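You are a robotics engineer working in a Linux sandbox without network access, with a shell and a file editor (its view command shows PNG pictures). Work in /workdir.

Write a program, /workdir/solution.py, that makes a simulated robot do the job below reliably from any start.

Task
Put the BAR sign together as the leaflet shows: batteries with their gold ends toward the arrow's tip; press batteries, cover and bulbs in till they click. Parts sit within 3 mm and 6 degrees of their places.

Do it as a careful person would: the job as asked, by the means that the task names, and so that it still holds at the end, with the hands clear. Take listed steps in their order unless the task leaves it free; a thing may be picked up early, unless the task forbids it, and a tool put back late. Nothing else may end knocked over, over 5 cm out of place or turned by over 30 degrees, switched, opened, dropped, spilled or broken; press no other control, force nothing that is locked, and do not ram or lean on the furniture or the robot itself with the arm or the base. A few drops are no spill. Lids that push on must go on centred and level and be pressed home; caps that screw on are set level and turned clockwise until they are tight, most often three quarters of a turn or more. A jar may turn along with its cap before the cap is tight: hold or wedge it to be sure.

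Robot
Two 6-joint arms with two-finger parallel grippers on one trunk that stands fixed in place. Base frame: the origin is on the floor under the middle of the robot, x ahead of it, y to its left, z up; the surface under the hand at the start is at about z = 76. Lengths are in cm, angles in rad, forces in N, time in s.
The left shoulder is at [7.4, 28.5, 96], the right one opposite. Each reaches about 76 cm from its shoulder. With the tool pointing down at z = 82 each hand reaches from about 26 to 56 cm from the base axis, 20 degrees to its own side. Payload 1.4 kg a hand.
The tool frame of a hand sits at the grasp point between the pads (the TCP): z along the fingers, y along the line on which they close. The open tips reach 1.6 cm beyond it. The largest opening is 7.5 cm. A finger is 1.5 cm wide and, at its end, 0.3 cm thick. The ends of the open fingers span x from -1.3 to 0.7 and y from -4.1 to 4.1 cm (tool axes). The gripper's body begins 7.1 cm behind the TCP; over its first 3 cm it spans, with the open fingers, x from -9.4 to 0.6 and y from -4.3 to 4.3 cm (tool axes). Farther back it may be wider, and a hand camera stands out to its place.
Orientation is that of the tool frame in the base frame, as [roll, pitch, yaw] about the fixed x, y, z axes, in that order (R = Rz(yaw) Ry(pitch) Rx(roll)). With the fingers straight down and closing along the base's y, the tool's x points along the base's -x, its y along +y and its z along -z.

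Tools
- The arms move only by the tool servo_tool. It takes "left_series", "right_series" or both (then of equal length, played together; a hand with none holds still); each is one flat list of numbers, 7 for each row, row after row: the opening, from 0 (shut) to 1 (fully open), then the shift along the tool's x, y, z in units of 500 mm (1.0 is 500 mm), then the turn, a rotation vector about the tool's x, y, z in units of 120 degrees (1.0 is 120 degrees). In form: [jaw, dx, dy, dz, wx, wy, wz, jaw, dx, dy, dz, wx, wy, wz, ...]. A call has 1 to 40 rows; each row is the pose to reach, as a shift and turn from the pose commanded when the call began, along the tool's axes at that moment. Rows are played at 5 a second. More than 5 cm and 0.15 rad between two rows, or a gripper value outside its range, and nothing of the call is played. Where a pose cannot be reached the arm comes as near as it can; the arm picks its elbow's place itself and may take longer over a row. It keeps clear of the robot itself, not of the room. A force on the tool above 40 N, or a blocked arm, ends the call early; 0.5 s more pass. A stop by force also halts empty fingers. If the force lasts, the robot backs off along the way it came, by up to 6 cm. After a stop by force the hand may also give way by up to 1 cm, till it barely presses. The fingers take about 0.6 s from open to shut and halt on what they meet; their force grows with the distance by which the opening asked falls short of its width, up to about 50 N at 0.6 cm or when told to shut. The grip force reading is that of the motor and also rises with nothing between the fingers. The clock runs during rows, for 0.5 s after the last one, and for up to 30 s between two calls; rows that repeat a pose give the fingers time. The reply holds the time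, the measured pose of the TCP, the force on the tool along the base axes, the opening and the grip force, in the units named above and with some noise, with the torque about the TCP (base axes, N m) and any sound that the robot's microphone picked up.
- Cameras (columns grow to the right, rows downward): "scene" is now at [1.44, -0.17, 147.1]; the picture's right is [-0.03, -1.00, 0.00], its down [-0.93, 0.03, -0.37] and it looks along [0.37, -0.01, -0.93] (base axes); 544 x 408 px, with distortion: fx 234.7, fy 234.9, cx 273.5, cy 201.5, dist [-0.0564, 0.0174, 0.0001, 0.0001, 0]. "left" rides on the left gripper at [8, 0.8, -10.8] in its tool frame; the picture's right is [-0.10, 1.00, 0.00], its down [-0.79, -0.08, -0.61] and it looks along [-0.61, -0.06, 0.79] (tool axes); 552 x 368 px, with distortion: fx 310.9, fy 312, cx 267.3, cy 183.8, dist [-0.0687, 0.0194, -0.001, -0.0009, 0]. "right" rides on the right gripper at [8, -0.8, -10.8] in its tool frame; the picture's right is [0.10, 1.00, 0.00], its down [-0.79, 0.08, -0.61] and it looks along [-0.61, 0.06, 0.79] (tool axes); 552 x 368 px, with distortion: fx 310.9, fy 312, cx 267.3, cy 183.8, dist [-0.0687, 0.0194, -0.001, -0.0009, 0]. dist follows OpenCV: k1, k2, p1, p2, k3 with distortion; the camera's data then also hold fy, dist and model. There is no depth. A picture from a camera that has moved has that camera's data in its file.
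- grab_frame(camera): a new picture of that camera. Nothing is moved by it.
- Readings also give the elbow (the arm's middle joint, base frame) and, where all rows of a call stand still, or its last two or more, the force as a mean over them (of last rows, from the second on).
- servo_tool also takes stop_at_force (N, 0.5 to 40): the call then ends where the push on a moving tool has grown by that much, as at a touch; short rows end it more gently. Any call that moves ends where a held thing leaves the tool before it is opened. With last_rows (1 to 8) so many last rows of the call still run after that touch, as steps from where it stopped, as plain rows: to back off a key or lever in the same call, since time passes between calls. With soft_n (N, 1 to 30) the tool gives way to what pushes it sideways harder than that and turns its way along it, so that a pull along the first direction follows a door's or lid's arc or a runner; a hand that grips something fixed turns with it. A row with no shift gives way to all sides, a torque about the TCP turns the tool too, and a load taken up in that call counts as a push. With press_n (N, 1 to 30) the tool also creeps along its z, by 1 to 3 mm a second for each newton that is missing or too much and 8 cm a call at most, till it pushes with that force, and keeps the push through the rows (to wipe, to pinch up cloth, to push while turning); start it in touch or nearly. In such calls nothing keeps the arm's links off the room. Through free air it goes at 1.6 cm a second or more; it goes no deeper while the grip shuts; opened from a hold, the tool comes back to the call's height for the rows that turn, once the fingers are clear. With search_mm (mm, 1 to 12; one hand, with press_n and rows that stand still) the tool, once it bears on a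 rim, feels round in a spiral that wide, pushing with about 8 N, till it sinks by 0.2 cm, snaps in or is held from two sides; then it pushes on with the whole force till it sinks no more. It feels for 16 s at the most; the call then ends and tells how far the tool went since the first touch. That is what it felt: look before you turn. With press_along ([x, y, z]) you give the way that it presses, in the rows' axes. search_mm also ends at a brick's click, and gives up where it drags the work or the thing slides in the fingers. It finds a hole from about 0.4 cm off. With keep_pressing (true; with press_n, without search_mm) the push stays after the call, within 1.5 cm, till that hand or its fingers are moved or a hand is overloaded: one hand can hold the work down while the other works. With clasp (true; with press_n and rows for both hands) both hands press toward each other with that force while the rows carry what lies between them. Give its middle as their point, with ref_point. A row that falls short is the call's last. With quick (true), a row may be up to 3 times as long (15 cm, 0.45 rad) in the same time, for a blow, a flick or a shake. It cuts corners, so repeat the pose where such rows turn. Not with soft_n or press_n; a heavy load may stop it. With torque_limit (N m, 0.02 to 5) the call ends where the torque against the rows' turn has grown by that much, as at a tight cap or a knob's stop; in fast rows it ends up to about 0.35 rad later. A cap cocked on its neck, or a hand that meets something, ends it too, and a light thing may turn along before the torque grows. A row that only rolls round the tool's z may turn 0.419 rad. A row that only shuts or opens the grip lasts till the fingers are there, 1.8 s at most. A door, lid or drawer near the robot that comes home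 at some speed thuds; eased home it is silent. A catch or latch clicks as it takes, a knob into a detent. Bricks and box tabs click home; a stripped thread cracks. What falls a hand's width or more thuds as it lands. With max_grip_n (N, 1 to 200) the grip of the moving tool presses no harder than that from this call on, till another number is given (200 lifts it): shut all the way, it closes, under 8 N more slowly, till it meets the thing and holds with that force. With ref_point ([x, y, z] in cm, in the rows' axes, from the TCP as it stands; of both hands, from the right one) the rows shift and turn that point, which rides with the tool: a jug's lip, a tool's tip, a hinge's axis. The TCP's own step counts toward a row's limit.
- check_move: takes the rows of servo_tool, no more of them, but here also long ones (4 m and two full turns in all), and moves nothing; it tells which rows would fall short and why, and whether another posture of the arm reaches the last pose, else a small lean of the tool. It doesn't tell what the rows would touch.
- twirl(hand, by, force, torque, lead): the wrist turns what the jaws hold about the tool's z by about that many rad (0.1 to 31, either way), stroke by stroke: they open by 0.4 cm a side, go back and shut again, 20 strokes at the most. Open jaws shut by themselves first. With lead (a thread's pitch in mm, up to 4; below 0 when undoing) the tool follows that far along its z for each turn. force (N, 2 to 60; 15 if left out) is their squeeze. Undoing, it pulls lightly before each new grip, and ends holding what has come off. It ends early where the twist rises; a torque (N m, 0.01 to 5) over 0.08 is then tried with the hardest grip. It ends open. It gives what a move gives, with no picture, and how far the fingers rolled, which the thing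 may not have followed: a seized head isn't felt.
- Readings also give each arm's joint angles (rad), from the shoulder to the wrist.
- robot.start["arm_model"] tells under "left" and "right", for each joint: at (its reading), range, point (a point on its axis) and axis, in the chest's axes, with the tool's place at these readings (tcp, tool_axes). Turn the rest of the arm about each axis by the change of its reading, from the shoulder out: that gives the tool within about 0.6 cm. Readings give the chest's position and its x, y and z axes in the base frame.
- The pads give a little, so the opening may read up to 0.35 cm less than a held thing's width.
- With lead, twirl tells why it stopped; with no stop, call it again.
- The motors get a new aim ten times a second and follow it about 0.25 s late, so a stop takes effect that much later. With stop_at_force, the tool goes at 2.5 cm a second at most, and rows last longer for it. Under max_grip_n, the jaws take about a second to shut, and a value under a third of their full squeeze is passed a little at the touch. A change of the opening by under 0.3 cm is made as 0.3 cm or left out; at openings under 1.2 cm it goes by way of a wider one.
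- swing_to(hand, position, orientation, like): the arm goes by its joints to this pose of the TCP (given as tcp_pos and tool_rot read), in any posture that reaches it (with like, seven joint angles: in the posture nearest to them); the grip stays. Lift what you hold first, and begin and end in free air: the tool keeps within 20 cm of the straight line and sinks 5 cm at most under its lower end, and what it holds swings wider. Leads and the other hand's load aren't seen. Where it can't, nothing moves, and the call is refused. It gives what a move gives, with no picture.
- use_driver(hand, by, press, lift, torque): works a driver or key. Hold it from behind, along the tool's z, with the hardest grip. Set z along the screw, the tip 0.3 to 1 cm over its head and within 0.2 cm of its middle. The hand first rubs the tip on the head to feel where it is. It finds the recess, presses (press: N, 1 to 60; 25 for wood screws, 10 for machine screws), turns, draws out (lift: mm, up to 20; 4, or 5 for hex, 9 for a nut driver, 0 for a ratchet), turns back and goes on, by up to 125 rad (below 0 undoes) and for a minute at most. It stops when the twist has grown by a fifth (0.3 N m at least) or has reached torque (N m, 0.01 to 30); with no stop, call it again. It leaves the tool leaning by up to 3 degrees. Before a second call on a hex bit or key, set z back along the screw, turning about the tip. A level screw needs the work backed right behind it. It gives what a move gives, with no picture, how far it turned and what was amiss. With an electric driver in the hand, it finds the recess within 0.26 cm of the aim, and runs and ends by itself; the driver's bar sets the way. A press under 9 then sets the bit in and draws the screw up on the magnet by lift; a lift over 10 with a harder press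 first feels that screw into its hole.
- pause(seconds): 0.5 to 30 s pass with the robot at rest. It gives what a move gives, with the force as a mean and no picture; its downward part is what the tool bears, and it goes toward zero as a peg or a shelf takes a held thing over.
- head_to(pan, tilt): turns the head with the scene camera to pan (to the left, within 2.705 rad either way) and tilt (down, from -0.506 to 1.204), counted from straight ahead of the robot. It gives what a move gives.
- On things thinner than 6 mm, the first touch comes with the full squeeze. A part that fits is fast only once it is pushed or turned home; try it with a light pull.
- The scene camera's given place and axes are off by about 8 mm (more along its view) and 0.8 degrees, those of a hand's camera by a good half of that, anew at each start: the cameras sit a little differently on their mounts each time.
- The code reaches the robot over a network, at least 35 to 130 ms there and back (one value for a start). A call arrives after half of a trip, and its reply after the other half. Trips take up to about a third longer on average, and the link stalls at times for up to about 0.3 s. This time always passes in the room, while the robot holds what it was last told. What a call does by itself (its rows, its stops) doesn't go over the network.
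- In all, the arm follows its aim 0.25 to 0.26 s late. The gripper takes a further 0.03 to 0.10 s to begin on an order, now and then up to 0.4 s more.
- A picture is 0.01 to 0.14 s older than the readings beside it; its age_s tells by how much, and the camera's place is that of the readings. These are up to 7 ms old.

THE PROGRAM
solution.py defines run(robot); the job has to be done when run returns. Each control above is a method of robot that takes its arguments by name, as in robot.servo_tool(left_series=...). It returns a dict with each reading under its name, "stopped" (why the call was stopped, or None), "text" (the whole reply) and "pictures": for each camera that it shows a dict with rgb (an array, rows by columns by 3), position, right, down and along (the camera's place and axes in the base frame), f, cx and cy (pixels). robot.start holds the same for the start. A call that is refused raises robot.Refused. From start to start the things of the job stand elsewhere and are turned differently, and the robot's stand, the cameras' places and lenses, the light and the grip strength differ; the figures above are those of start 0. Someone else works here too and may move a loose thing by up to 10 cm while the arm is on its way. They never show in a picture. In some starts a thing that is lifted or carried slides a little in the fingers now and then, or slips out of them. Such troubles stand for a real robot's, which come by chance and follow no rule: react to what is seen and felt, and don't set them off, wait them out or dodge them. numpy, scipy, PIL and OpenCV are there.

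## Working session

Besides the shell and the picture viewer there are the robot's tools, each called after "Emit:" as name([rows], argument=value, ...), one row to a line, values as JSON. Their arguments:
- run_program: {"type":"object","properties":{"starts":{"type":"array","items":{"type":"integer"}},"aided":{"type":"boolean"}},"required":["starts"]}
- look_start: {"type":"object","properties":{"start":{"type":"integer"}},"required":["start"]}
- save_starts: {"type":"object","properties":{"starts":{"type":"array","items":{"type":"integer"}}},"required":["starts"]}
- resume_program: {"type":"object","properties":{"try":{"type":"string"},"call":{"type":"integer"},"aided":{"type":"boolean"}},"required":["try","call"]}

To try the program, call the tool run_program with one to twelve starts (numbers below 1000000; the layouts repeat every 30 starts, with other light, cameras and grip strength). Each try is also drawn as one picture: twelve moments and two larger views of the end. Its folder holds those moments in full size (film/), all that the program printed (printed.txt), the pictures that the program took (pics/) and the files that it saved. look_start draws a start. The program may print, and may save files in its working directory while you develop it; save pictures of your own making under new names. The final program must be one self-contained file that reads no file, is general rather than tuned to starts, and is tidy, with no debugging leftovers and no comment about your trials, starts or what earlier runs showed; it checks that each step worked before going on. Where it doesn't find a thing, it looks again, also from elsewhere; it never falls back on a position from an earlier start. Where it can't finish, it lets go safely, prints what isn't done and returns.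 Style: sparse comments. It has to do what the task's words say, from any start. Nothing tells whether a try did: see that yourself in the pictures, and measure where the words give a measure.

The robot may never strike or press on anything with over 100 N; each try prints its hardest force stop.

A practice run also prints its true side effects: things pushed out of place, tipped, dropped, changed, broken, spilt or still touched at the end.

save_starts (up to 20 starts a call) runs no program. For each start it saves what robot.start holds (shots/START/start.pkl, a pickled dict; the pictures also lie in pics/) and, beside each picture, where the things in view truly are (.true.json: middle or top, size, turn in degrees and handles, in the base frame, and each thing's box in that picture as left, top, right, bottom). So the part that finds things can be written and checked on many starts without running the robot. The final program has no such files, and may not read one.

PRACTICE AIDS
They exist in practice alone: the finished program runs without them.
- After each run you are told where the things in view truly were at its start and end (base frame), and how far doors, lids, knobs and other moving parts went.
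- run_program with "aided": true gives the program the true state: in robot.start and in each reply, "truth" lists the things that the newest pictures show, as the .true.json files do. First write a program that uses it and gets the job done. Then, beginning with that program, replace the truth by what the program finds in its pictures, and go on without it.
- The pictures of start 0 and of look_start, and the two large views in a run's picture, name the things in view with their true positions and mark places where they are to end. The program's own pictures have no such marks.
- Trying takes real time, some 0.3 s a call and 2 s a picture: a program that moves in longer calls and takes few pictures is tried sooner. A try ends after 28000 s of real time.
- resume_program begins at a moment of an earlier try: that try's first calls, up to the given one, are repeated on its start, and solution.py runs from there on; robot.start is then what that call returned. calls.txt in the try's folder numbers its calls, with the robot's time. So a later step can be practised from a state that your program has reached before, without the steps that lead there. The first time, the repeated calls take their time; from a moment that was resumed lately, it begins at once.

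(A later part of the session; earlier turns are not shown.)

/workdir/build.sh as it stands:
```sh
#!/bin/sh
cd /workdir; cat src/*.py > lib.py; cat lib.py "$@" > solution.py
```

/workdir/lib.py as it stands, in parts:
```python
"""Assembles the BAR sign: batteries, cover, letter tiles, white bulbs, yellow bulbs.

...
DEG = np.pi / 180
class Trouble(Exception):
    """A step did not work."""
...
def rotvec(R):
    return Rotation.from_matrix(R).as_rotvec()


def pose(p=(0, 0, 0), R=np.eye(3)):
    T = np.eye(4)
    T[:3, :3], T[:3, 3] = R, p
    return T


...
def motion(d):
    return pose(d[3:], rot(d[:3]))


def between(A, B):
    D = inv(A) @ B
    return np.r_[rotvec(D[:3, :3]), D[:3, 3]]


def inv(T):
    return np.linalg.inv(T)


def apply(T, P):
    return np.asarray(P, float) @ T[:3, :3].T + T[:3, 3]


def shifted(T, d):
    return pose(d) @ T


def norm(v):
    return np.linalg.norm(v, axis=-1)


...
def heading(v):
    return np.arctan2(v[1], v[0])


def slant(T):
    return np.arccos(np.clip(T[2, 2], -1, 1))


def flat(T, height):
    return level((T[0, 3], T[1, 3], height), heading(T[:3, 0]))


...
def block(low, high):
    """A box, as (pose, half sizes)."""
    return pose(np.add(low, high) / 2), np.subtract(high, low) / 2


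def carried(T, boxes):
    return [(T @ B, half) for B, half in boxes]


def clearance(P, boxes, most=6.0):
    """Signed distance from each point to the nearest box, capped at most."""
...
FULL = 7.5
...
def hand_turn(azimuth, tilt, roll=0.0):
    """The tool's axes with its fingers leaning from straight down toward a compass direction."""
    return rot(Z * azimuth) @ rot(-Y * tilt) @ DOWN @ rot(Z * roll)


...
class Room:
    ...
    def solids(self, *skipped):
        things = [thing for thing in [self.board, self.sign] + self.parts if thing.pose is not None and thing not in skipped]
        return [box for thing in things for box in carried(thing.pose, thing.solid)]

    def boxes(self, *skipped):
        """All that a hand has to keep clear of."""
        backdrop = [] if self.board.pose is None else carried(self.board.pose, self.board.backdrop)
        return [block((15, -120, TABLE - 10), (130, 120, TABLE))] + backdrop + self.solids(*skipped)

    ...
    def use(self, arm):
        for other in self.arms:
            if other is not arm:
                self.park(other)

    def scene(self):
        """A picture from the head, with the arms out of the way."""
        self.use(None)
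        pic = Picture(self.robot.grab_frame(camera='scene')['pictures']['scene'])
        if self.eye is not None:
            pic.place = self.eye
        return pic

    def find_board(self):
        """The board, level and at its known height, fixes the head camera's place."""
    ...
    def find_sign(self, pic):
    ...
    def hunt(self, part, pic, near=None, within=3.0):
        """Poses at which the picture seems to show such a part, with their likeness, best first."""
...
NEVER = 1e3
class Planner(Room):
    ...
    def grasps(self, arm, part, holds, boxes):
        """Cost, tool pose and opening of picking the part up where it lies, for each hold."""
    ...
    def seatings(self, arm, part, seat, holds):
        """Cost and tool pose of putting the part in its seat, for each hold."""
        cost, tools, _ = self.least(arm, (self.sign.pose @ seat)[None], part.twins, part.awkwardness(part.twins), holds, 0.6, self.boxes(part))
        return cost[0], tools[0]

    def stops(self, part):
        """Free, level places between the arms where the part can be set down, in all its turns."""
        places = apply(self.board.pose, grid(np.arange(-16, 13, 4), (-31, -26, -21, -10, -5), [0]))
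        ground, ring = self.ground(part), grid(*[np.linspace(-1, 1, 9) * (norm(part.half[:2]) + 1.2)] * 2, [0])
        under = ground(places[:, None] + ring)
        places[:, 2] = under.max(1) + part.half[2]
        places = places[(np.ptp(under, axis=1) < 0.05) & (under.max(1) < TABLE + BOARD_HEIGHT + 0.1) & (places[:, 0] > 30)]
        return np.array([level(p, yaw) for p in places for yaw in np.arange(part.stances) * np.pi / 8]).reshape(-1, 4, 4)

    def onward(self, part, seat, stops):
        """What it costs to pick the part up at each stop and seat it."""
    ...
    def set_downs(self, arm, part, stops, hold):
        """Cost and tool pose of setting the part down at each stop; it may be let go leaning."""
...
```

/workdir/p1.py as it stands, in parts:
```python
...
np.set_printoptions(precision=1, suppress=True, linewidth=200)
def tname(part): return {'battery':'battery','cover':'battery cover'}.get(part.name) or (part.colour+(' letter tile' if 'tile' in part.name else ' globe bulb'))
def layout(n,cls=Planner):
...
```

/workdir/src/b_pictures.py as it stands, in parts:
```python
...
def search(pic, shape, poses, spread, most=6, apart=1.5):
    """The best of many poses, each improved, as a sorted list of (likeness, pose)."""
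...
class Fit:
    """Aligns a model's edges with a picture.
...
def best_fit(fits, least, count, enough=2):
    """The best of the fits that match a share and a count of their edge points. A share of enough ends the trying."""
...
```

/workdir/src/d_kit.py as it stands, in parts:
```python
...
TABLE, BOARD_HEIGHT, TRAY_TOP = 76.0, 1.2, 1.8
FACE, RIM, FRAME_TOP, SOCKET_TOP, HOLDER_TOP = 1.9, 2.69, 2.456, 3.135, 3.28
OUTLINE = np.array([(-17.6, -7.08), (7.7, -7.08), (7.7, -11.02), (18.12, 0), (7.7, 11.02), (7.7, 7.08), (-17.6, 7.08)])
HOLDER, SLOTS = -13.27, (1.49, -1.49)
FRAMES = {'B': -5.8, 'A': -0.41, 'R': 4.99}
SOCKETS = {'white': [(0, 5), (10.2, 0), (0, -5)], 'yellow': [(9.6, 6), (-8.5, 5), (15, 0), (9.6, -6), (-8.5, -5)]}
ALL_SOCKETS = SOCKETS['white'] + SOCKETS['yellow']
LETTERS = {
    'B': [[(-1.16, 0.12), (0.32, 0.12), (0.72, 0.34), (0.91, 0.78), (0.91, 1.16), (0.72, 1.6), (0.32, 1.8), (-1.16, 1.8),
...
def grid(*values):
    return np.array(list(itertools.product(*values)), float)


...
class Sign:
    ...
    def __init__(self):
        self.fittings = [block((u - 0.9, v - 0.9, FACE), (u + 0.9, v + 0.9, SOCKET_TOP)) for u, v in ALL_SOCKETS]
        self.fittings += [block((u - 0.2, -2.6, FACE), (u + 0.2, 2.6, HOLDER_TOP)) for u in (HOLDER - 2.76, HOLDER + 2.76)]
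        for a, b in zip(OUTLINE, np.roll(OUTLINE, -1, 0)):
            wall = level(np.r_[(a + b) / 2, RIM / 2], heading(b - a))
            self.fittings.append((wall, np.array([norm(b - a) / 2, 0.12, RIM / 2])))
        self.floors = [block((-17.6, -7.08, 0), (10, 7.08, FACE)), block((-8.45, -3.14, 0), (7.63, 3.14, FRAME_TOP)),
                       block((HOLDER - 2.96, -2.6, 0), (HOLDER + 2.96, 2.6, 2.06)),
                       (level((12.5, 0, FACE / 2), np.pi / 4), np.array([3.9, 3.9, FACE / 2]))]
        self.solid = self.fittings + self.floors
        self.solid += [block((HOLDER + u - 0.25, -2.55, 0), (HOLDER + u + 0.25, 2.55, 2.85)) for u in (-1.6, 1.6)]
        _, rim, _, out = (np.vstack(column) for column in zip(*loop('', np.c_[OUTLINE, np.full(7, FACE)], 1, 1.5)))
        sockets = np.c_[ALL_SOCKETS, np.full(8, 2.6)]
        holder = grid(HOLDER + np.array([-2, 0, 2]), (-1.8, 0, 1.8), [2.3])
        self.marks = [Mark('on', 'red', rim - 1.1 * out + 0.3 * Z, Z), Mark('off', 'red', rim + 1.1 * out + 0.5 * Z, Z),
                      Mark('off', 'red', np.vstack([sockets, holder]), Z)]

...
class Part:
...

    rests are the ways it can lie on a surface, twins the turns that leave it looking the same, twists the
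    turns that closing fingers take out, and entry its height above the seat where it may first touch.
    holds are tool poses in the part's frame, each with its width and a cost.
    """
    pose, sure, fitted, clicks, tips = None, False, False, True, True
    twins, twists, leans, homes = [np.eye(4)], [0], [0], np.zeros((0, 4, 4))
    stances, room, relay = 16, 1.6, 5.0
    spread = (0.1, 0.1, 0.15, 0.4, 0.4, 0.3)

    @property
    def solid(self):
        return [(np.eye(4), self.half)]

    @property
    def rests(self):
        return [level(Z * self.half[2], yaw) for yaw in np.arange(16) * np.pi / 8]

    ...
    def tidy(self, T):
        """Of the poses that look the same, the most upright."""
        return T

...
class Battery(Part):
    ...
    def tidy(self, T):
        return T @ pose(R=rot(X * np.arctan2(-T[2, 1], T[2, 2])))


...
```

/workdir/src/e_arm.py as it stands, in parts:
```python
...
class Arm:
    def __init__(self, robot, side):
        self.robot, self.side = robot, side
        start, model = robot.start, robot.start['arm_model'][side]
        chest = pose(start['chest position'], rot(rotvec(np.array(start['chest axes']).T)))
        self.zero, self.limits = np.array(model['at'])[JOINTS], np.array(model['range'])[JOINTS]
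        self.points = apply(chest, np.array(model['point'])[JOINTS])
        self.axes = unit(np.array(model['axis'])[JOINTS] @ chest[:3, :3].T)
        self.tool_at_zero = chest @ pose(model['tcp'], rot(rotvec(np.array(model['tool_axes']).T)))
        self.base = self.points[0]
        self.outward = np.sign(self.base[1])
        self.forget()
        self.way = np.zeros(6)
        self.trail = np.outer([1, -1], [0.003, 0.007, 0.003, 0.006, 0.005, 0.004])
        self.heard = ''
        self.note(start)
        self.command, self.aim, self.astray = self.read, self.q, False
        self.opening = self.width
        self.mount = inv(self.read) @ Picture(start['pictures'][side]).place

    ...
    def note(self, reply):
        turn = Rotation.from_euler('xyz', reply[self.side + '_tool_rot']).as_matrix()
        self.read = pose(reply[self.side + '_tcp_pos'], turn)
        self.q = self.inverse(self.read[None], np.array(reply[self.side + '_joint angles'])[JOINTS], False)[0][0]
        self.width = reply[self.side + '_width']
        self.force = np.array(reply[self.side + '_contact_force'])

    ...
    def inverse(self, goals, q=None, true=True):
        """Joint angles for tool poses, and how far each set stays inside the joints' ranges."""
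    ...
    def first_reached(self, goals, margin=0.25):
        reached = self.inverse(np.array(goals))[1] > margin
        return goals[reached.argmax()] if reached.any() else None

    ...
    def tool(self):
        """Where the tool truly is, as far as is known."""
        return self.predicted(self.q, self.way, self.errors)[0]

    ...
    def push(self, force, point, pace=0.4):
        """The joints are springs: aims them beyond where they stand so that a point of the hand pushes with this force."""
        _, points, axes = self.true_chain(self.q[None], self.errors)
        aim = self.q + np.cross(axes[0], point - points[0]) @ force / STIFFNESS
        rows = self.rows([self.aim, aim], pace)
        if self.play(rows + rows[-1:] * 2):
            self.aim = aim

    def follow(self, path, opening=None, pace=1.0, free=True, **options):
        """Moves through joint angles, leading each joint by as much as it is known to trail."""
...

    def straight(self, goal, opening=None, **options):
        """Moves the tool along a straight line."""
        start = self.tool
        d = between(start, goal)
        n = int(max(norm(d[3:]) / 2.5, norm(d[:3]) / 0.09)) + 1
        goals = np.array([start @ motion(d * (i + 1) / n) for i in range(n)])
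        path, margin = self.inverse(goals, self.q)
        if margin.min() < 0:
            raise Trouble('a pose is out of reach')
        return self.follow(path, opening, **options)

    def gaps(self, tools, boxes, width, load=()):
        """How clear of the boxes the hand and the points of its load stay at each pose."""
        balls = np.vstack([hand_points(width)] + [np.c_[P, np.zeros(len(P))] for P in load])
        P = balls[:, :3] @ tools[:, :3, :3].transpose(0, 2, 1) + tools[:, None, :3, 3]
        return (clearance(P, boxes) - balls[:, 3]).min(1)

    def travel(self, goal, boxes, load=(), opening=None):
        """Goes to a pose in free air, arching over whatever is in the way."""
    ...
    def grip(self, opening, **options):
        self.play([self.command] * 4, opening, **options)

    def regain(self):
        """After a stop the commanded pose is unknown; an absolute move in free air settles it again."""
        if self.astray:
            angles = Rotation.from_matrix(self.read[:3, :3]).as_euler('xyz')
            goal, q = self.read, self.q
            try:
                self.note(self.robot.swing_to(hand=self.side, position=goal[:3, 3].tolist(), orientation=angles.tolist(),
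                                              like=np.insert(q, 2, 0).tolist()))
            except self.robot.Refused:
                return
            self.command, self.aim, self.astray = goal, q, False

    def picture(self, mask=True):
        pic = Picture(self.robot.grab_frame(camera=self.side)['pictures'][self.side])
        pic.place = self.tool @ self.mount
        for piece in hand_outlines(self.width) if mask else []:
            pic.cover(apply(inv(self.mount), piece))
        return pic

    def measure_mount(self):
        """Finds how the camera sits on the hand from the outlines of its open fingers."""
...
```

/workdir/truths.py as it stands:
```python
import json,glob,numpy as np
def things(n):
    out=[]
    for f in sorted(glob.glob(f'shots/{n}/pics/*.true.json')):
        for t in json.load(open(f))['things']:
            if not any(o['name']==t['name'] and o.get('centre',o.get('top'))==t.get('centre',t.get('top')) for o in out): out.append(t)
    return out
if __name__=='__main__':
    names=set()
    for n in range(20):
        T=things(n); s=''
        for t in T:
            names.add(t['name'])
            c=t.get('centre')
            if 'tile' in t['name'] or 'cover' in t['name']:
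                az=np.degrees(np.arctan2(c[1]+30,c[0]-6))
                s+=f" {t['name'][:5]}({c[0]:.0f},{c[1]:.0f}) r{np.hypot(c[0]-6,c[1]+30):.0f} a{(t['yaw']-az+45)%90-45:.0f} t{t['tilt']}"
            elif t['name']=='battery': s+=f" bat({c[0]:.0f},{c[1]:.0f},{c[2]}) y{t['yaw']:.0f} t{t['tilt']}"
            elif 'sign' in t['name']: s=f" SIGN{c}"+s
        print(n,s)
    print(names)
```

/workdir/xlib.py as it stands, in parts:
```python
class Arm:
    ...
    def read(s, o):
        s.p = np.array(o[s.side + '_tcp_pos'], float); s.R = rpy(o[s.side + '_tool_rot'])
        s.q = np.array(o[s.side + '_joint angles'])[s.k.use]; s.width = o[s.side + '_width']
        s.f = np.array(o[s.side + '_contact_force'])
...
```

```bash
cd /workdir && (python3 p1.py 14 2 3 4 6 7 9 10 11 & python3 p1.py 14 12 13 14 15 16 17 18 19; wait)
```

```text
2 baty:L10>10(5) baty:L10>10(4) covr:R40(9)_L0>0(2) tilB:R10(8)_L15>15(2) tilA:R30(9)_L30>30(3) tilR:R55>55(5) whib:R0(8)_L25>25(1) whib:R35>35(2) whib:R40>40(2) yelb:R45>45(3) yelb:L40>40(2) yelb:R25>25(1) yelb:R20>20(1) yelb:R55>55(4) 6
12 baty:L13>16(8) baty:L10>12(5) covr:R50(10)_L20>20(2) tilB:R25(9)_L20>20(2) tilA:R50(11)_L20>20(4) tilR:R30(11)_L25>25(4) whib:R10(8)_L30>30(1) whib:R50>50(3) whib:R55>55(4) yelb:L45>45(3) yelb:L35>35(2) yelb:R40>40(3) yelb:R40>40(2) yelb:R10(8)_L15>15(0) 7
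13 baty:L10>10(5) baty:L10>10(4) covr:R30(8)_L0>0(2) tilB:R20(8)_L15>15(2) tilA:R30(9)_L30>30(3) tilR:R26>55(4) whib:R0(8)_L25>25(1) whib:R30>30(2) whib:R40>40(2) yelb:R45>45(3) yelb:L40>40(2) yelb:R25>25(1) yelb:R20>20(1) yelb:R55>55(4) 6
3 baty:L10>16(7) baty:L10>12(5) covr:R51(9)_L20>20(2) tilB:R25(9)_L20>20(2) tilA:R35(15)_L20>20(4) tilR:R35(15)_L25>25(4) whib:R10(8)_L30>30(1) whib:R50>50(3) whib:R55>55(4) yelb:L45>45(3) yelb:L35>35(2) yelb:R40>40(3) yelb:R40>40(2) yelb:R10(8)_L15>15(0) 7
4 baty:L10>10(5) baty:L10>10(4) covr:NONE tilB:R15(8)_L15>15(2) tilA:R15(9)_L25>25(3) tilR:R45>45(6) whib:R0(8)_L25>25(1) whib:R35>35(2) whib:R40>40(2) yelb:R45>45(3) yelb:L40>40(2) yelb:R25>25(1) yelb:R20>20(1) yelb:R55>55(4) 6
14 baty:L20>22(8) baty:L10>12(6) covr:NONE tilB:R20(9)_L25>25(3) tilA:R20(10)_L25>25(4) tilR:R49>45(5) whib:R10(9)_L40>40(1) whib:R35>35(2) whib:R40>40(2) yelb:R50>50(3) yelb:L55>55(4) yelb:R30>30(2) yelb:R25>25(1) yelb:R55>55(4) 7
6 baty:L10>10(5) baty:L10>10(4) covr:R39(12)_L0>0(2) tilB:R10(8)_L15>15(2) tilA:R20(9)_L30>30(3) tilR:R45>45(7) whib:R0(8)_L25>25(1) whib:R30>30(2) whib:R40>40(2) yelb:R45>45(3) yelb:L40>40(2) yelb:R25>25(1) yelb:R20>20(1) yelb:R55>55(4) 6
15 baty:L10>16(7) baty:L10>12(5) covr:R45(10)_L20>20(2) tilB:R30(9)_L20>20(2) tilA:R45(12)_L20>20(4) tilR:R25(10)_L25>25(4) whib:R10(8)_L30>30(1) whib:R50>50(3) whib:R55>55(4) yelb:L45>45(3) yelb:L35>35(2) yelb:R40>40(3) yelb:R40>40(2) yelb:R10(8)_L15>15(0) 9
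7 baty:L20>22(9) baty:L0>6(6) covr:NONE tilB:R35(13)_L25>25(3) tilA:R40(11)_L25>25(4) tilR:R45>45(7) whib:R10(9)_L40>40(1) whib:R35>35(2) whib:R40>40(2) yelb:R50>50(3) yelb:L55>55(4) yelb:R30>30(2) yelb:R25>25(1) yelb:R55>55(4) 6
16 baty:L10>16(7) baty:L10>12(5) covr:R52(12)_L20>20(2) tilB:R25(9)_L20>20(2) tilA:R45(11)_L20>20(4) tilR:R25(10)_L25>25(4) whib:R10(8)_L30>30(1) whib:R50>50(3) whib:R55>55(4) yelb:L45>45(3) yelb:L35>35(2) yelb:R40>40(3) yelb:R40>40(2) yelb:R10(8)_L15>15(0) 8
9 baty:L0>12(8) baty:L0>6(6) covr:R50(13)_L20>20(2) tilB:R25(9)_L25>25(3) tilA:R35(14)_L25>25(4) tilR:R25(11)_L30>30(5) whib:R10(9)_L40>40(1) whib:R35>35(2) whib:R40>40(2) yelb:R50>50(3) yelb:L55>55(4) yelb:R30>30(2) yelb:R25>25(1) yelb:R55>55(4) 7
17 baty:L0>3(7) baty:L10>10(4) covr:R25(8)_L0>0(2) tilB:R10(8)_L15>15(2) tilA:R30(9)_L30>30(3) tilR:R15(9)_L35>35(3) whib:R0(8)_L25>25(1) whib:R30>30(2) whib:R40>40(2) yelb:R45>45(3) yelb:L40>40(2) yelb:R25>25(1) yelb:R20>20(1) yelb:R55>55(4) 7
10 baty:L10>16(7) baty:L10>12(6) covr:R35(13)_L20>20(2) tilB:R20(8)_L20>20(3) tilA:R35(11)_L20>20(4) tilR:R20(10)_L25>25(4) whib:R10(8)_L30>30(1) whib:R50>50(3) whib:R55>55(4) yelb:L45>45(3) yelb:L35>35(2) yelb:R40>40(3) yelb:R40>40(2) yelb:R10(8)_L15>15(0) 8
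18 baty:L10>16(7) baty:L10>12(5) covr:NONE tilB:R25(9)_L20>20(2) tilA:R35(14)_L20>20(4) tilR:R25(10)_L25>25(4) whib:R10(8)_L30>30(1) whib:R50>50(3) whib:R55>55(4) yelb:L45>45(3) yelb:L35>35(2) yelb:R40>40(3) yelb:R40>40(2) yelb:R10(8)_L15>15(0) 7
11 baty:L10>16(7) baty:L10>12(5) covr:R35(11)_L20>20(2) tilB:R20(8)_L20>20(2) tilA:NONE tilR:R26(10)_L25>25(4) whib:R10(8)_L30>30(1) whib:R50>50(3) whib:R55>55(4) yelb:L45>45(3) yelb:L35>35(2) yelb:R40>40(3) yelb:R40>40(2) yelb:R10(8)_L15>15(0) 7
19 baty:L10>16(7) baty:L10>12(6) covr:R45(12)_L20>20(2) tilB:R20(8)_L20>20(2) tilA:R50(14)_L20>20(5) tilR:R20(10)_L25>25(4) whib:R10(8)_L30>30(1) whib:R50>50(3) whib:R55>55(4) yelb:L45>45(3) yelb:L35>35(2) yelb:R40>40(3) yelb:R40>40(2) yelb:R10(8)_L15>15(0) 8
```

```bash
cd /workdir && python3 - <<'E'
import re
s=open('src/e_arm.py').read()
old=s[s.index("    def straight(self"):s.index("    def gaps(self")]
new='''    def straight(self, *goals, **options):
        """Moves the tool along straight lines."""
        tools = []
        for start, goal in zip((self.tool,) + goals, goals):
            d = between(start, goal)
            n = int(max(norm(d[3:]) / 2.5, norm(d[:3]) / 0.09)) + 1
            tools += [start @ motion(d * (i + 1) / n) for i in range(n)]
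        path, margin = self.inverse(np.array(tools), self.q)
        if margin.min() < 0:
            raise Trouble('a pose is out of reach')
        return self.follow(path, **options)

'''
s=s.replace(old,new)
open('src/e_arm.py','w').write(s)
s=open('src/d_kit.py').read()
s=s.replace('''        for a, b in zip(OUTLINE, np.roll(OUTLINE, -1, 0)):''','''        self.frames = [block((-8.45, v - 0.2, FACE), (7.63, v + 0.2, FRAME_TOP)) for v in (-2.94, 2.94)]
        self.frames += [block((u - 0.2, -3, FACE), (u + 0.2, 3, FRAME_TOP)) for u in (-8.24, -3.1, 2.29, 7.43)]
        for a, b in zip(OUTLINE, np.roll(OUTLINE, -1, 0)):''')
s=s.replace('''LETTERS = {''','''SEATS = [('battery', pose((HOLDER, v, 2.78))) for v in SLOTS] + [('cover', pose((HOLDER, 0, FACE + 1.04)))]
SEATS += [('tile ' + letter, pose((u, 0, FACE + 0.86))) for letter, u in FRAMES.items()]
SEATS += [(colour + ' bulb', pose((u, v, SOCKET_TOP + 1.77))) for colour in SOCKETS for u, v in SOCKETS[colour]]
LETTERS = {''')
open('src/d_kit.py','w').write(s)
E
cat > src/h_job.py <<'E'
# ---------------------------------------------------------------- the job

class Job(Planner):
    """While a part is held, grip is its pose in the tool's frame."""
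    arm = part = grip = None

    def prepare(self):
        for arm in self.arms:
            arm.measure_mount()
        pic = self.find_board()
        self.find_sign(pic)
        self.survey(pic)
        for arm in self.arms:
            if not self.calibrate(arm):
                raise Trouble(f'the {arm.side} hand does not see the sign')

    # -------- finding parts

    def sightings(self, part, pic):
        homes = self.board.pose @ part.homes
        homes = homes[clearance(homes[:, :3, 3], self.solids(part, self.board, self.sign)) > 0.3]
        found = [item for item in search(pic, part, homes, (0, 0, 0, 0.3, 0.3, 0), 8) if item[0] > 0.7]
        return [T for _, T in found or self.hunt(part, pic)]

    def survey(self, pic):
        for part in sorted(self.parts, key=lambda part: part.name == 'white bulb'):
            if part.pose is None:
                part.pose = next(iter(self.sightings(part, pic)), None)

    def view(self, place, back):
        """A picture of a place from the nearer hand."""
        for arm in sorted(self.arms, key=lambda arm: norm(arm.base - place)):
            turns = [hand_turn(heading(place - arm.base), tilt * DEG) for tilt in range(10, 56, 5)]
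            goal = arm.first_reached([pose(place, turn) @ pose(-back * Z) for turn in turns])
            if goal is not None:
                self.use(arm)
                arm.travel(goal, self.boxes(), opening=FULL)
                return arm.picture()
        return None

    def spot(self, part, pic, within):
        fit = pic and self.fit_part(part, pic, part.pose, within)
        part.sure = bool(fit)
        if fit:
            part.pose = part.tidy(fit.pose)
        return part.sure

    def inspect(self, part):
        return any(self.spot(part, self.view(part.pose[:3, 3], back), within) for back, within in ((10, 3.5), (16, 6)))

    def locate(self, part):
        """Makes sure of a part's pose; looks for it all over the table if it is not where it was."""
        if part.sure or part.pose is not None and self.inspect(part):
            return
        part.pose = None
        for part.pose in self.sightings(part, self.scene())[:4]:
            if self.inspect(part):
                return
        part.pose = None
        raise Trouble(f'the {part.name} is not in sight')

    # -------- taking and holding

    def take(self, part, arm, hold, tool, opening):
        self.use(arm)
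        for _ in range(4):
            arm.travel(shifted(tool, 3.5 * Z), self.boxes(), opening=opening)
            if not self.spot(part, arm.picture(), 1.5):
                raise Trouble(f'the {part.name} is not where it was')
            aimed = tool
            (cost,), (tool,), (opening,) = self.grasps(arm, part, [hold], self.boxes(part))
            if cost >= NEVER:
                raise Trouble(f'the {part.name} needs another grip')
            if norm(between(aimed, tool) * (6, 6, 6, 1, 1, 1)) < 1:
                break
        arm.straight(shifted(tool, 2.8 * Z), shifted(tool, 0.4 * Z), tool, opening=opening)
        miss = arm.tool[:3, 3] - tool[:3, 3]
        if miss[2] > 0.5:
            raise Trouble('a finger met something')
        if norm(miss) > 0.15:
            arm.straight(tool, free=False)
        seen = inv(arm.tool) @ part.pose
        arm.grip(0)
        if not -0.45 < arm.width - hold[1] < 0.8:
            raise Trouble(f'the {part.name} was missed')
        squared = min((inv(hold[0]) @ inv(twin) for twin in part.twins), key=lambda T: norm(between(T, seen)[:3]))
        self.arm, self.part, self.grip = arm, part, pose(seen[:3, 3] * (1, 0, 1), squared[:3, :3])
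        self.width, part.sure = arm.width, False
        arm.straight(shifted(arm.tool, 3.5 * Z))
        self.fit_held(arm.picture(), pose(self.grip[:3, 3], seen[:3, :3]))

    def fit_held(self, pic, *others):
        """Measures how the part sits in the fingers."""
        arm, part = self.arm, self.part
        if arm.width < self.width - 0.7:
            raise Trouble(f'the {part.name} slipped out')
        screens = self.screens(part) + carried(self.sign.pose, self.sign.frames)

        def guesses():
            yield from (arm.tool @ grip for grip in (self.grip,) + others)
            steps = grid([0], np.arange(-3, 4) * 0.15, [0], np.arange(-3, 4) * 0.4, [0], np.arange(-3, 4) * 0.4)
            middle = pose(self.grip[:3, 3])
            poses = arm.tool @ middle @ np.array([motion(d) for d in steps]) @ inv(middle) @ self.grip
            yield from (T for _, T in search(pic, part, poses, [0.06] * 3 + [0.2] * 3, 4, 0.5))

        fit = best_fit((Fit(pic, guess, part.edges, part.play, reaches, screens, pivot=pose(guess[:3, 3], arm.tool[:3, :3]))
                        for guess in guesses() for reaches in ([4, 3, 2, 2], [10, 7, 4, 3, 2, 2])), 0.55, 14, 0.8)
        if not fit:
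            raise Trouble(f'the {part.name} is not seen in the hand')
        self.grip, part.pose = inv(arm.tool) @ fit.pose, fit.pose
        return fit

    def carry(self, place):
        load = [apply(self.grip, self.part.hull)]
        self.arm.travel(place @ inv(self.grip), self.boxes(self.part), load)

    def release(self):
        arm, part = self.arm, self.part
        arm.regain()
        part.pose = arm.tool @ self.grip
        arm.grip(self.width + part.room / 2)
        self.arm = self.part = self.grip = None
        arm.straight(shifted(arm.tool, 4 * Z), free=False)
        arm.grip(FULL)
        return arm.picture()

    def set_down(self, seat):
        arm, part = self.arm, self.part
        stops = self.stops(part)
        cost, tools = self.set_downs(arm, part, stops, (inv(self.grip), self.width))
        best = (cost + self.onward(part, seat, stops)).argmin()
        if cost[best] >= NEVER:
            raise Trouble(f'no place for the {part.name}')
        place = tools[best] @ self.grip
        self.carry(shifted(place, 2 * Z))
        self.fit_held(arm.picture())
        arm.straight(*(shifted(place, height * Z) @ inv(self.grip) for height in (1.2, 0.3, -0.15)), free=False)
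        self.spot(part, self.release(), 2.0)

    # -------- seating

    def observe(self, seat):
        """Looks at the held part and the sign in one picture; returns the seat's pose and the part's offset from it."""
        pic = self.arm.picture()
        self.fit_held(pic)
        fit = self.fit_target(self.sign, self.arm, pic) or self.fit_target(self.sign, self.arm, pic, rough=True)
        if not fit:
            raise Trouble('the sign is not where it was')
        self.move_sign(flat(fit.pose, TABLE + BOARD_HEIGHT))
        return fit.pose @ seat, (inv(fit.pose) @ self.part.pose)[:3, 3] - seat[:3, 3]

    def move_sign(self, new):
        for part in self.parts:
            if part.fitted:
                part.pose = new @ inv(self.sign.pose) @ part.pose
        self.sign.pose = new

    def glide(self, place, *heights, **options):
        return self.arm.straight(*(shifted(place, height * Z) @ inv(self.grip) for height in heights), **options)

    def enter(self, seat):
        """Lowers the held part past the rim of its seat."""
        part = self.part
        self.carry(shifted(self.sign.pose @ seat, (part.entry + 3) * Z))
        place, _ = self.observe(seat)
        for _ in range(8):
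            self.glide(place, part.entry + 1.0, part.entry + 0.45)
            place, _ = self.observe(seat)
            self.glide(place, part.entry + 0.25, part.entry - 0.2, part.entry - 0.7, free=False)
            place, offset = self.observe(seat)
            if offset[2] < part.entry - 0.3:
                return
        raise Trouble(f'the {part.name} does not go in')

    def press(self):
        arm = self.arm
        arm.heard = ''
        for force in (8, 14, 20, 26):
            arm.push(-force * Z, apply(arm.tool, self.grip[:3, 3]))
            if 'snap' in arm.heard or arm.astray:
                break
        if not arm.astray:
            arm.push(-1.5 * Z, arm.tool[:3, 3], pace=0.8)
        return 'snap' in arm.heard

    def insert(self, seat, twin):
        arm, part = self.arm, self.part
        arm.heard = ''
        self.enter(seat @ twin)
        clicked = 'snap' in arm.heard or part.clicks and self.press()
        self.release()
        part.pose, part.fitted = self.sign.pose @ seat, True
        return clicked

    def choose(self, name, seat):
        loose = [part for part in self.parts if part.name == name and not part.fitted]
        place = (self.sign.pose @ seat)[:3, 3]
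        return min(loose, key=lambda part: NEVER if part.pose is None else norm(part.pose[:3, 3] - place))

    def advance(self, name, seat):
        """Brings a part one step nearer to its seat; tells whether it is there."""
        part = self.choose(name, seat)
        self.locate(part)
        for other in self.parts:
            if not (other.sure or other.fitted or other.pose is None or len(other.homes)) and norm(other.pose[:2, 3] - part.pose[:2, 3]) < 18:
                self.locate(other)
        way = self.plan(part, seat)
        if not way:
            raise Trouble(f'the {name} cannot be gripped')
        self.take(part, *way[1:])
        (cost,), (tool,) = self.seatings(self.arm, part, seat, [(inv(self.grip), self.width)])
        if cost > 15:
            self.set_down(seat)
            return False
        self.insert(seat, inv(self.sign.pose @ seat) @ tool @ self.grip)
        return True

    def install(self, name, seat):
        for _ in range(5):
            if self.advance(name, seat):
                return
        raise Trouble(f'the {name} is not in its place')


E
python3 - <<'E'
s=open('/workdir/src/d_kit.py').read()
s=s.replace('''    spread = (0.1, 0.1, 0.15, 0.4, 0.4, 0.3)
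''','''    spread, play = (0.1, 0.1, 0.15, 0.4, 0.4, 0.3), (0.04, 0.1, 0.06, 0.3, 0.15, 0.3)
''')
open('/workdir/src/d_kit.py','w').write(s)
E
cat > dev.py <<'E'

import pickle, sys, os, glob, time
np.set_printoptions(precision=2, suppress=True, linewidth=200)
class Spy:
    def __init__(s, robot, first=0):
        s.r, s.start, s.Refused, s.log, s.n, s.truth, s.loud, s.t = robot, robot.start, robot.Refused, [], first, robot.start.get('truth') or [], False, 0
    def __getattr__(s, name):
        f = getattr(s.r, name)
        def call(**kw):
            s.n += 1
            o = f(**kw)
            s.last = o; s.t = o.get('t', s.t)
            s.log.append((s.n, name, kw, {k: v for k, v in o.items() if k not in ('pictures', 'truth')}))
            if o.get('truth'): s.truth = o['truth']
            if name == 'grab_frame' and kw['camera'] == 'scene': PICS.append((s.n, 'scene', np.eye(4), 0, JOB[0].eye if JOB and JOB[0].eye is not None else np.eye(4), o))
            if name != 'grab_frame' and (s.loud or o.get('stopped') or o.get('heard')):
                side = 'left' if 'left_series' in kw or kw.get('hand') == 'left' else 'right'
                print('   ', s.n, name[:5], side[0], len(kw.get(side + '_series', [])) // 7, {k: v for k, v in kw.items() if 'series' not in k and k not in ('like', 'position', 'orientation', 'press_along')} or '', np.array(o[side + '_tcp_pos']), 'F', np.array(o[side + '_contact_force']), 'w', o[side + '_width'], (o.get('stopped') or '').replace('; the commanded pose is now the measured one', ' [reset]'), o.get('heard') or '')
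            return o
        return call
    def dump(s): pickle.dump(s.log, open('log.pkl', 'wb'))
    def find(s, part):
        name = {'battery': 'battery', 'cover': 'battery cover'}.get(part.name) or (part.colour + (' letter tile' if 'tile' in part.name else ' globe bulb'))
        T = [t for t in s.truth if t['name'] == name and 'centre' in t]
        if part.pose is not None: T.sort(key=lambda t: norm(np.array(t['centre']) - part.pose[:3, 3]))
        return T[0] if T else None
PICS, JOB = [], []
def brief(t): return '' if t is None else f"T{t['centre']} y{t['yaw']:.0f} t{t['tilt']}"
def rel(A, T):
    d = between(A, T); return f'{d[3:]} {np.round(d[:3] / DEG, 1)}'
def show(T): return 'None' if T is None else f'{T[:3, 3]} y{heading(T[:3, 0]) / DEG:.0f} t{slant(T) / DEG:.0f}'
def tl(T): return f'{np.arccos(-T[2, 2]) / DEG:.0f}'
def save(name, obj): pickle.dump(obj, open(name + '.pkl', 'wb'))
def fs(f): return 'nofit' if not f else f'{f.count}/{f.share:.2f}'
_picture = Arm.picture
def _spy_picture(a, *args, **kw):
    pic = _picture(a, *args, **kw)
    if isinstance(a.robot, Spy):
        PICS.append((a.robot.n, a.side, a.tool, a.width, pic.place, a.robot.last))
        if JOB: STATES[a.robot.n] = pickle.dumps(state(JOB[0]))
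    return pic
Arm.picture = _spy_picture
STATES = {}
def state(job):
    things = job.parts + [job.board, job.sign]
    def plain(v): return ('@arm', job.arms.index(v)) if isinstance(v, Arm) else ('@thing', things.index(v)) if isinstance(v, (Part, Board, Sign)) else v
    return dict(arms=[{k: v for k, v in a.__dict__.items() if k not in ('robot', 'reply')} for a in job.arms],
                things=[{k: plain(v) for k, v in t.__dict__.items() if k not in ('marks', 'flanks', 'solid', 'fittings', 'floors', 'frames')} for t in things],
                job={k: plain(v) for k, v in job.__dict__.items() if k not in ('robot', 'arms', 'parts', 'board', 'sign')})
def revive(robot, st, cls=None):
    import types
    job = (cls or Dev)(types.SimpleNamespace(start=pickle.load(open('/workdir/shots/0/start.pkl', 'rb')))); job.robot = robot
    things = job.parts + [job.board, job.sign]
    def rich(v): return (job.arms if v[0] == '@arm' else things)[v[1]] if isinstance(v, tuple) and len(v) == 2 and isinstance(v[0], str) and v[0][:1] == '@' else v
    for a, d in zip(job.arms, st['arms']): a.__dict__.update(d); a.robot = robot
    for t, d in zip(things, st['things']): t.__dict__.update({k: rich(v) for k, v in d.items()})
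    job.__dict__.update({k: rich(v) for k, v in st['job'].items()})
    return job
def resume(r, run, call):
    job = revive(r, pickle.loads(pickle.load(open(f'/workdir/runs/{run}/states.pkl', 'rb'))[call])); r.n = call; JOB[:] = [job]
    return job
class Dev(Job):
    def say(s, *a): print(getattr(s.robot, 'n', ''), *a)
    def tr(s, part): return brief(s.robot.find(part)) if isinstance(s.robot, Spy) else ''
    def survey(s, pic):
        super().survey(pic)
        s.say('board', show(s.board.pose), 'sign', show(s.sign.pose))
        for p in s.parts: print('   ', p.name, show(p.pose), s.tr(p))
    def calibrate(s, arm):
        ok = super().calibrate(arm); s.say('calibrated', arm.side, len(arm.sightings)); return ok
    def fit_part(s, part, pic, near, within=3.0):
        f = super().fit_part(part, pic, near, within); s.say(' spot', part.name, fs(f), show(f.pose) if f else '', s.tr(part)); return f
    def plan(s, part, seat, *a, **k):
        w = super().plan(part, seat, *a, **k)
        s.say(' plan', part.name, w and (round(w[0], 1), w[1].side, 'tilt', tl(w[3]), 'open', w[4])); return w
    def advance(s, name, seat):
        STATES[s.robot.n] = pickle.dumps(state(s))
        s.say('ADVANCE', name, seat[:2, 3], 't', round(s.robot.t), 'real', round(time.time() - T0)); return super().advance(name, seat)
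    def fit_held(s, pic, *o):
        g = s.grip; f = super().fit_held(pic, *o); s.heldnote = f'held {fs(f)} d{rel(pose(g[:3, 3]), pose(s.grip[:3, 3], s.grip[:3, :3] @ g[:3, :3].T))} w{s.arm.width}'
        if sys._getframe(1).f_code.co_name != 'observe': s.say(' ', s.heldnote, 'at', s.grip[:3, 3])
        return f
    def fit_target(s, *a, **k):
        f = super().fit_target(*a, **k); s.targetnote = fs(f); return f
    def observe(s, seat):
        place, off = super().observe(seat)
        s.say('  obs', off, np.round(rotvec((s.part.pose @ inv(place))[:3, :3]) / DEG, 1), 'sign', s.targetnote, s.heldnote, s.tr(s.part)); return place, off
    def press(s):
        ok = super().press(); s.say('  pressed', ok); return ok
    def set_down(s, seat):
        s.say(' set down'); return super().set_down(seat)
def run(robot):
    global T0
    T0 = time.time()
    spy = Spy(robot)
    out, sys.stdout = sys.stdout, open('out.txt', 'w', buffering=1)
    try: main(spy)
    except Exception:
        import traceback; traceback.print_exc(file=sys.stdout); print('EXC', traceback.format_exc()[-200:], file=out)
    finally: spy.dump(); save('pics', PICS); save('states', STATES); sys.stdout = out
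def fresh(r):
    job = Dev(r); JOB[:] = [job]; return job
E
cat > x.py <<'E'
def main(r):
    job = fresh(r)
    job.prepare()
    for name, seat in SEATS: job.install(name, seat)
    job.use(None)
E
./build.sh dev.py x.py && python3 -c "import solution" && echo ok
```

```text
ok
```

Emit:
run_program(starts=[0,2], aided=true)

```text
start 0: the program ran to its end; ended at 369 s after 204 calls; force stops 0; side effects: marquee r is still touched; picture: runs/017_start0/film.png
truly, at the start (base frame, cm): cream letter tile middle [55.3, -35.4, 78.2], turned -96.0 degrees; yellow letter tile middle [55.9, -28.0, 78.2], turned 111.0 degrees; teal letter tile middle [62.1, -19.5, 78.2], turned -81.0 degrees; yellow globe bulb middle [43.9, -21.5, 79.9], turned -90.0 degrees; yellow globe bulb middle [49.7, -21.5, 79.9], turned -90.0 degrees; white globe bulb middle [43.9, -33.5, 79.9], turned -90.0 degrees; white globe bulb middle [49.7, -33.5, 79.9], turned -90.0 degrees; yellow globe bulb middle [49.7, -27.5, 79.9], turned -90.0 degrees; yellow globe bulb middle [49.7, -39.5, 79.9], turned -90.0 degrees; white globe bulb middle [43.9, -39.5, 79.9], turned -90.0 degrees; yellow globe bulb middle [43.9, -27.5, 79.9], turned -90.0 degrees; battery middle [34.9, 18.8, 76.7], turned 135.0 degrees; battery middle [38.9, 25.5, 77.4], turned -179.0 degrees; battery cover middle [66.0, -41.2, 78.2], turned 9.0 degrees; blunt pencil middle [42.5, -65.1, 76.4], turned -91.0 degrees; blunt pencil middle [44.7, -65.1, 76.4], turned -90.0 degrees
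truly, at the end (base frame, cm): cream letter tile middle [56.0, 20.9, 80.0], turned -90.0 degrees; yellow letter tile middle [56.0, 15.5, 80.0], turned -89.0 degrees; teal letter tile middle [56.0, 10.1, 80.5], turned -89.0 degrees; yellow globe bulb middle [43.9, -21.5, 79.9], turned -90.0 degrees; yellow globe bulb middle [49.7, -21.5, 79.9], turned -90.0 degrees; white globe bulb middle [43.9, -33.5, 79.9], turned -90.0 degrees; white globe bulb middle [49.7, -33.5, 79.9], turned -90.0 degrees; yellow globe bulb middle [49.7, -27.5, 79.9], turned -90.0 degrees; yellow globe bulb middle [49.7, -39.5, 79.9], turned -90.0 degrees; white globe bulb middle [43.9, -39.5, 79.9], turned -90.0 degrees; yellow globe bulb middle [43.9, -27.5, 79.9], turned -90.0 degrees; battery cover middle [56.0, 28.4, 80.1], turned 90.0 degrees; arrow sign middle [56.0, 14.8, 78.8], turned -90.0 degrees; green project board middle [55.5, -5.5, 77.5], turned -90.0 degrees; leaflet middle [82.6, 5.8, 89.3], turned -88.0 degrees; teal t-shirt middle [29.1, 68.9, 79.1], its own corners (two of the hem, then the upper outer ends) [[25.9, 67.8, 76.9], [28.5, 67.1, 76.1], [34.9, 60.3, 76.1], [26.4, 78.9, 76.2]], the middle of its top edge [33.5, 70.6, 76.2], 21% lying open
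truly, parts that move: coin tube rack slides from 0 (shut) to 40 (open) mm: -0 at the start, -0 to -0 on the way, -0 at the end; coin sorter crank turns from 0 (shut) to 360 (open) degrees: -0 at the start, -0 to -0 on the way, -0 at the end
EXC r().observe(seat)
                 ~~~~~~~~~~~~~~~^^^^^^
  File "solution.py", line 1394, in observe
    raise Trouble('the sign is not where it was')
<run_path>.Trouble: the sign is not where it was

start 2: the program ran to its end; ended at 96 s after 48 calls; force stops 0; side effects: none; picture: runs/017_start2/film.png
truly, at the start (base frame, cm): cream letter tile middle [56.7, -32.0, 78.2], turned -90.0 degrees; yellow letter tile middle [62.4, -23.8, 78.2], turned 58.0 degrees; teal letter tile middle [57.9, -41.6, 78.2], turned -141.0 degrees; yellow globe bulb middle [43.9, -21.5, 79.9], turned -90.0 degrees; yellow globe bulb middle [49.7, -21.5, 79.9], turned -90.0 degrees; white globe bulb middle [43.9, -33.5, 79.9], turned -90.0 degrees; white globe bulb middle [49.7, -33.5, 79.9], turned -90.0 degrees; yellow globe bulb middle [49.7, -27.5, 79.9], turned -90.0 degrees; yellow globe bulb middle [49.7, -39.5, 79.9], turned -90.0 degrees; white globe bulb middle [43.9, -39.5, 79.9], turned -90.0 degrees; yellow globe bulb middle [43.9, -27.5, 79.9], turned -90.0 degrees; battery middle [43.7, 17.0, 77.9], turned -90.0 degrees; battery middle [35.5, 22.1, 76.7], turned 91.0 degrees; battery cover middle [69.8, -40.9, 78.2], turned -80.0 degrees; green project board middle [55.5, -5.5, 77.5], turned -90.0 degrees; arrow sign middle [56.0, 14.9, 78.8], turned -90.0 degrees
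truly, at the end (base frame, cm): cream letter tile middle [56.7, -32.0, 78.2], turned -90.0 degrees; yellow letter tile middle [62.4, -23.8, 78.2], turned 58.0 degrees; teal letter tile middle [57.9, -41.6, 78.2], turned -141.0 degrees; yellow globe bulb middle [43.9, -21.5, 79.9], turned -90.0 degrees; yellow globe bulb middle [49.7, -21.5, 79.9], turned -90.0 degrees; white globe bulb middle [43.9, -33.5, 79.9], turned -90.0 degrees; white globe bulb middle [49.7, -33.5, 79.9], turned -90.0 degrees; yellow globe bulb middle [49.7, -27.5, 79.9], turned -90.0 degrees; yellow globe bulb middle [49.7, -39.5, 79.9], turned -90.0 degrees; white globe bulb middle [43.9, -39.5, 79.9], turned -90.0 degrees; yellow globe bulb middle [43.9, -27.5, 79.9], turned -90.0 degrees; battery middle [43.8, 17.0, 77.9], turned -91.0 degrees; battery middle [35.5, 22.1, 76.7], turned 91.0 degrees; battery cover middle [69.8, -40.9, 78.2], turned -80.0 degrees; arrow sign middle [56.0, 14.9, 78.8], turned -90.0 degrees; green project board middle [55.5, -5.5, 77.5], turned -90.0 degrees
truly, parts that move: coin tube rack slides from 0 (shut) to 40 (open) mm: -0 at the start, -0 to -0 on the way, -0 at the end
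EXC dvance
    self.take(part, *way[1:])
    ~~~~~~~~~^^^^^^^^^^^^^^^^
  File "solution.py", line 1331, in take
    raise Trouble(f'the {part.name} was missed')
<run_path>.Trouble: the battery was missed
```

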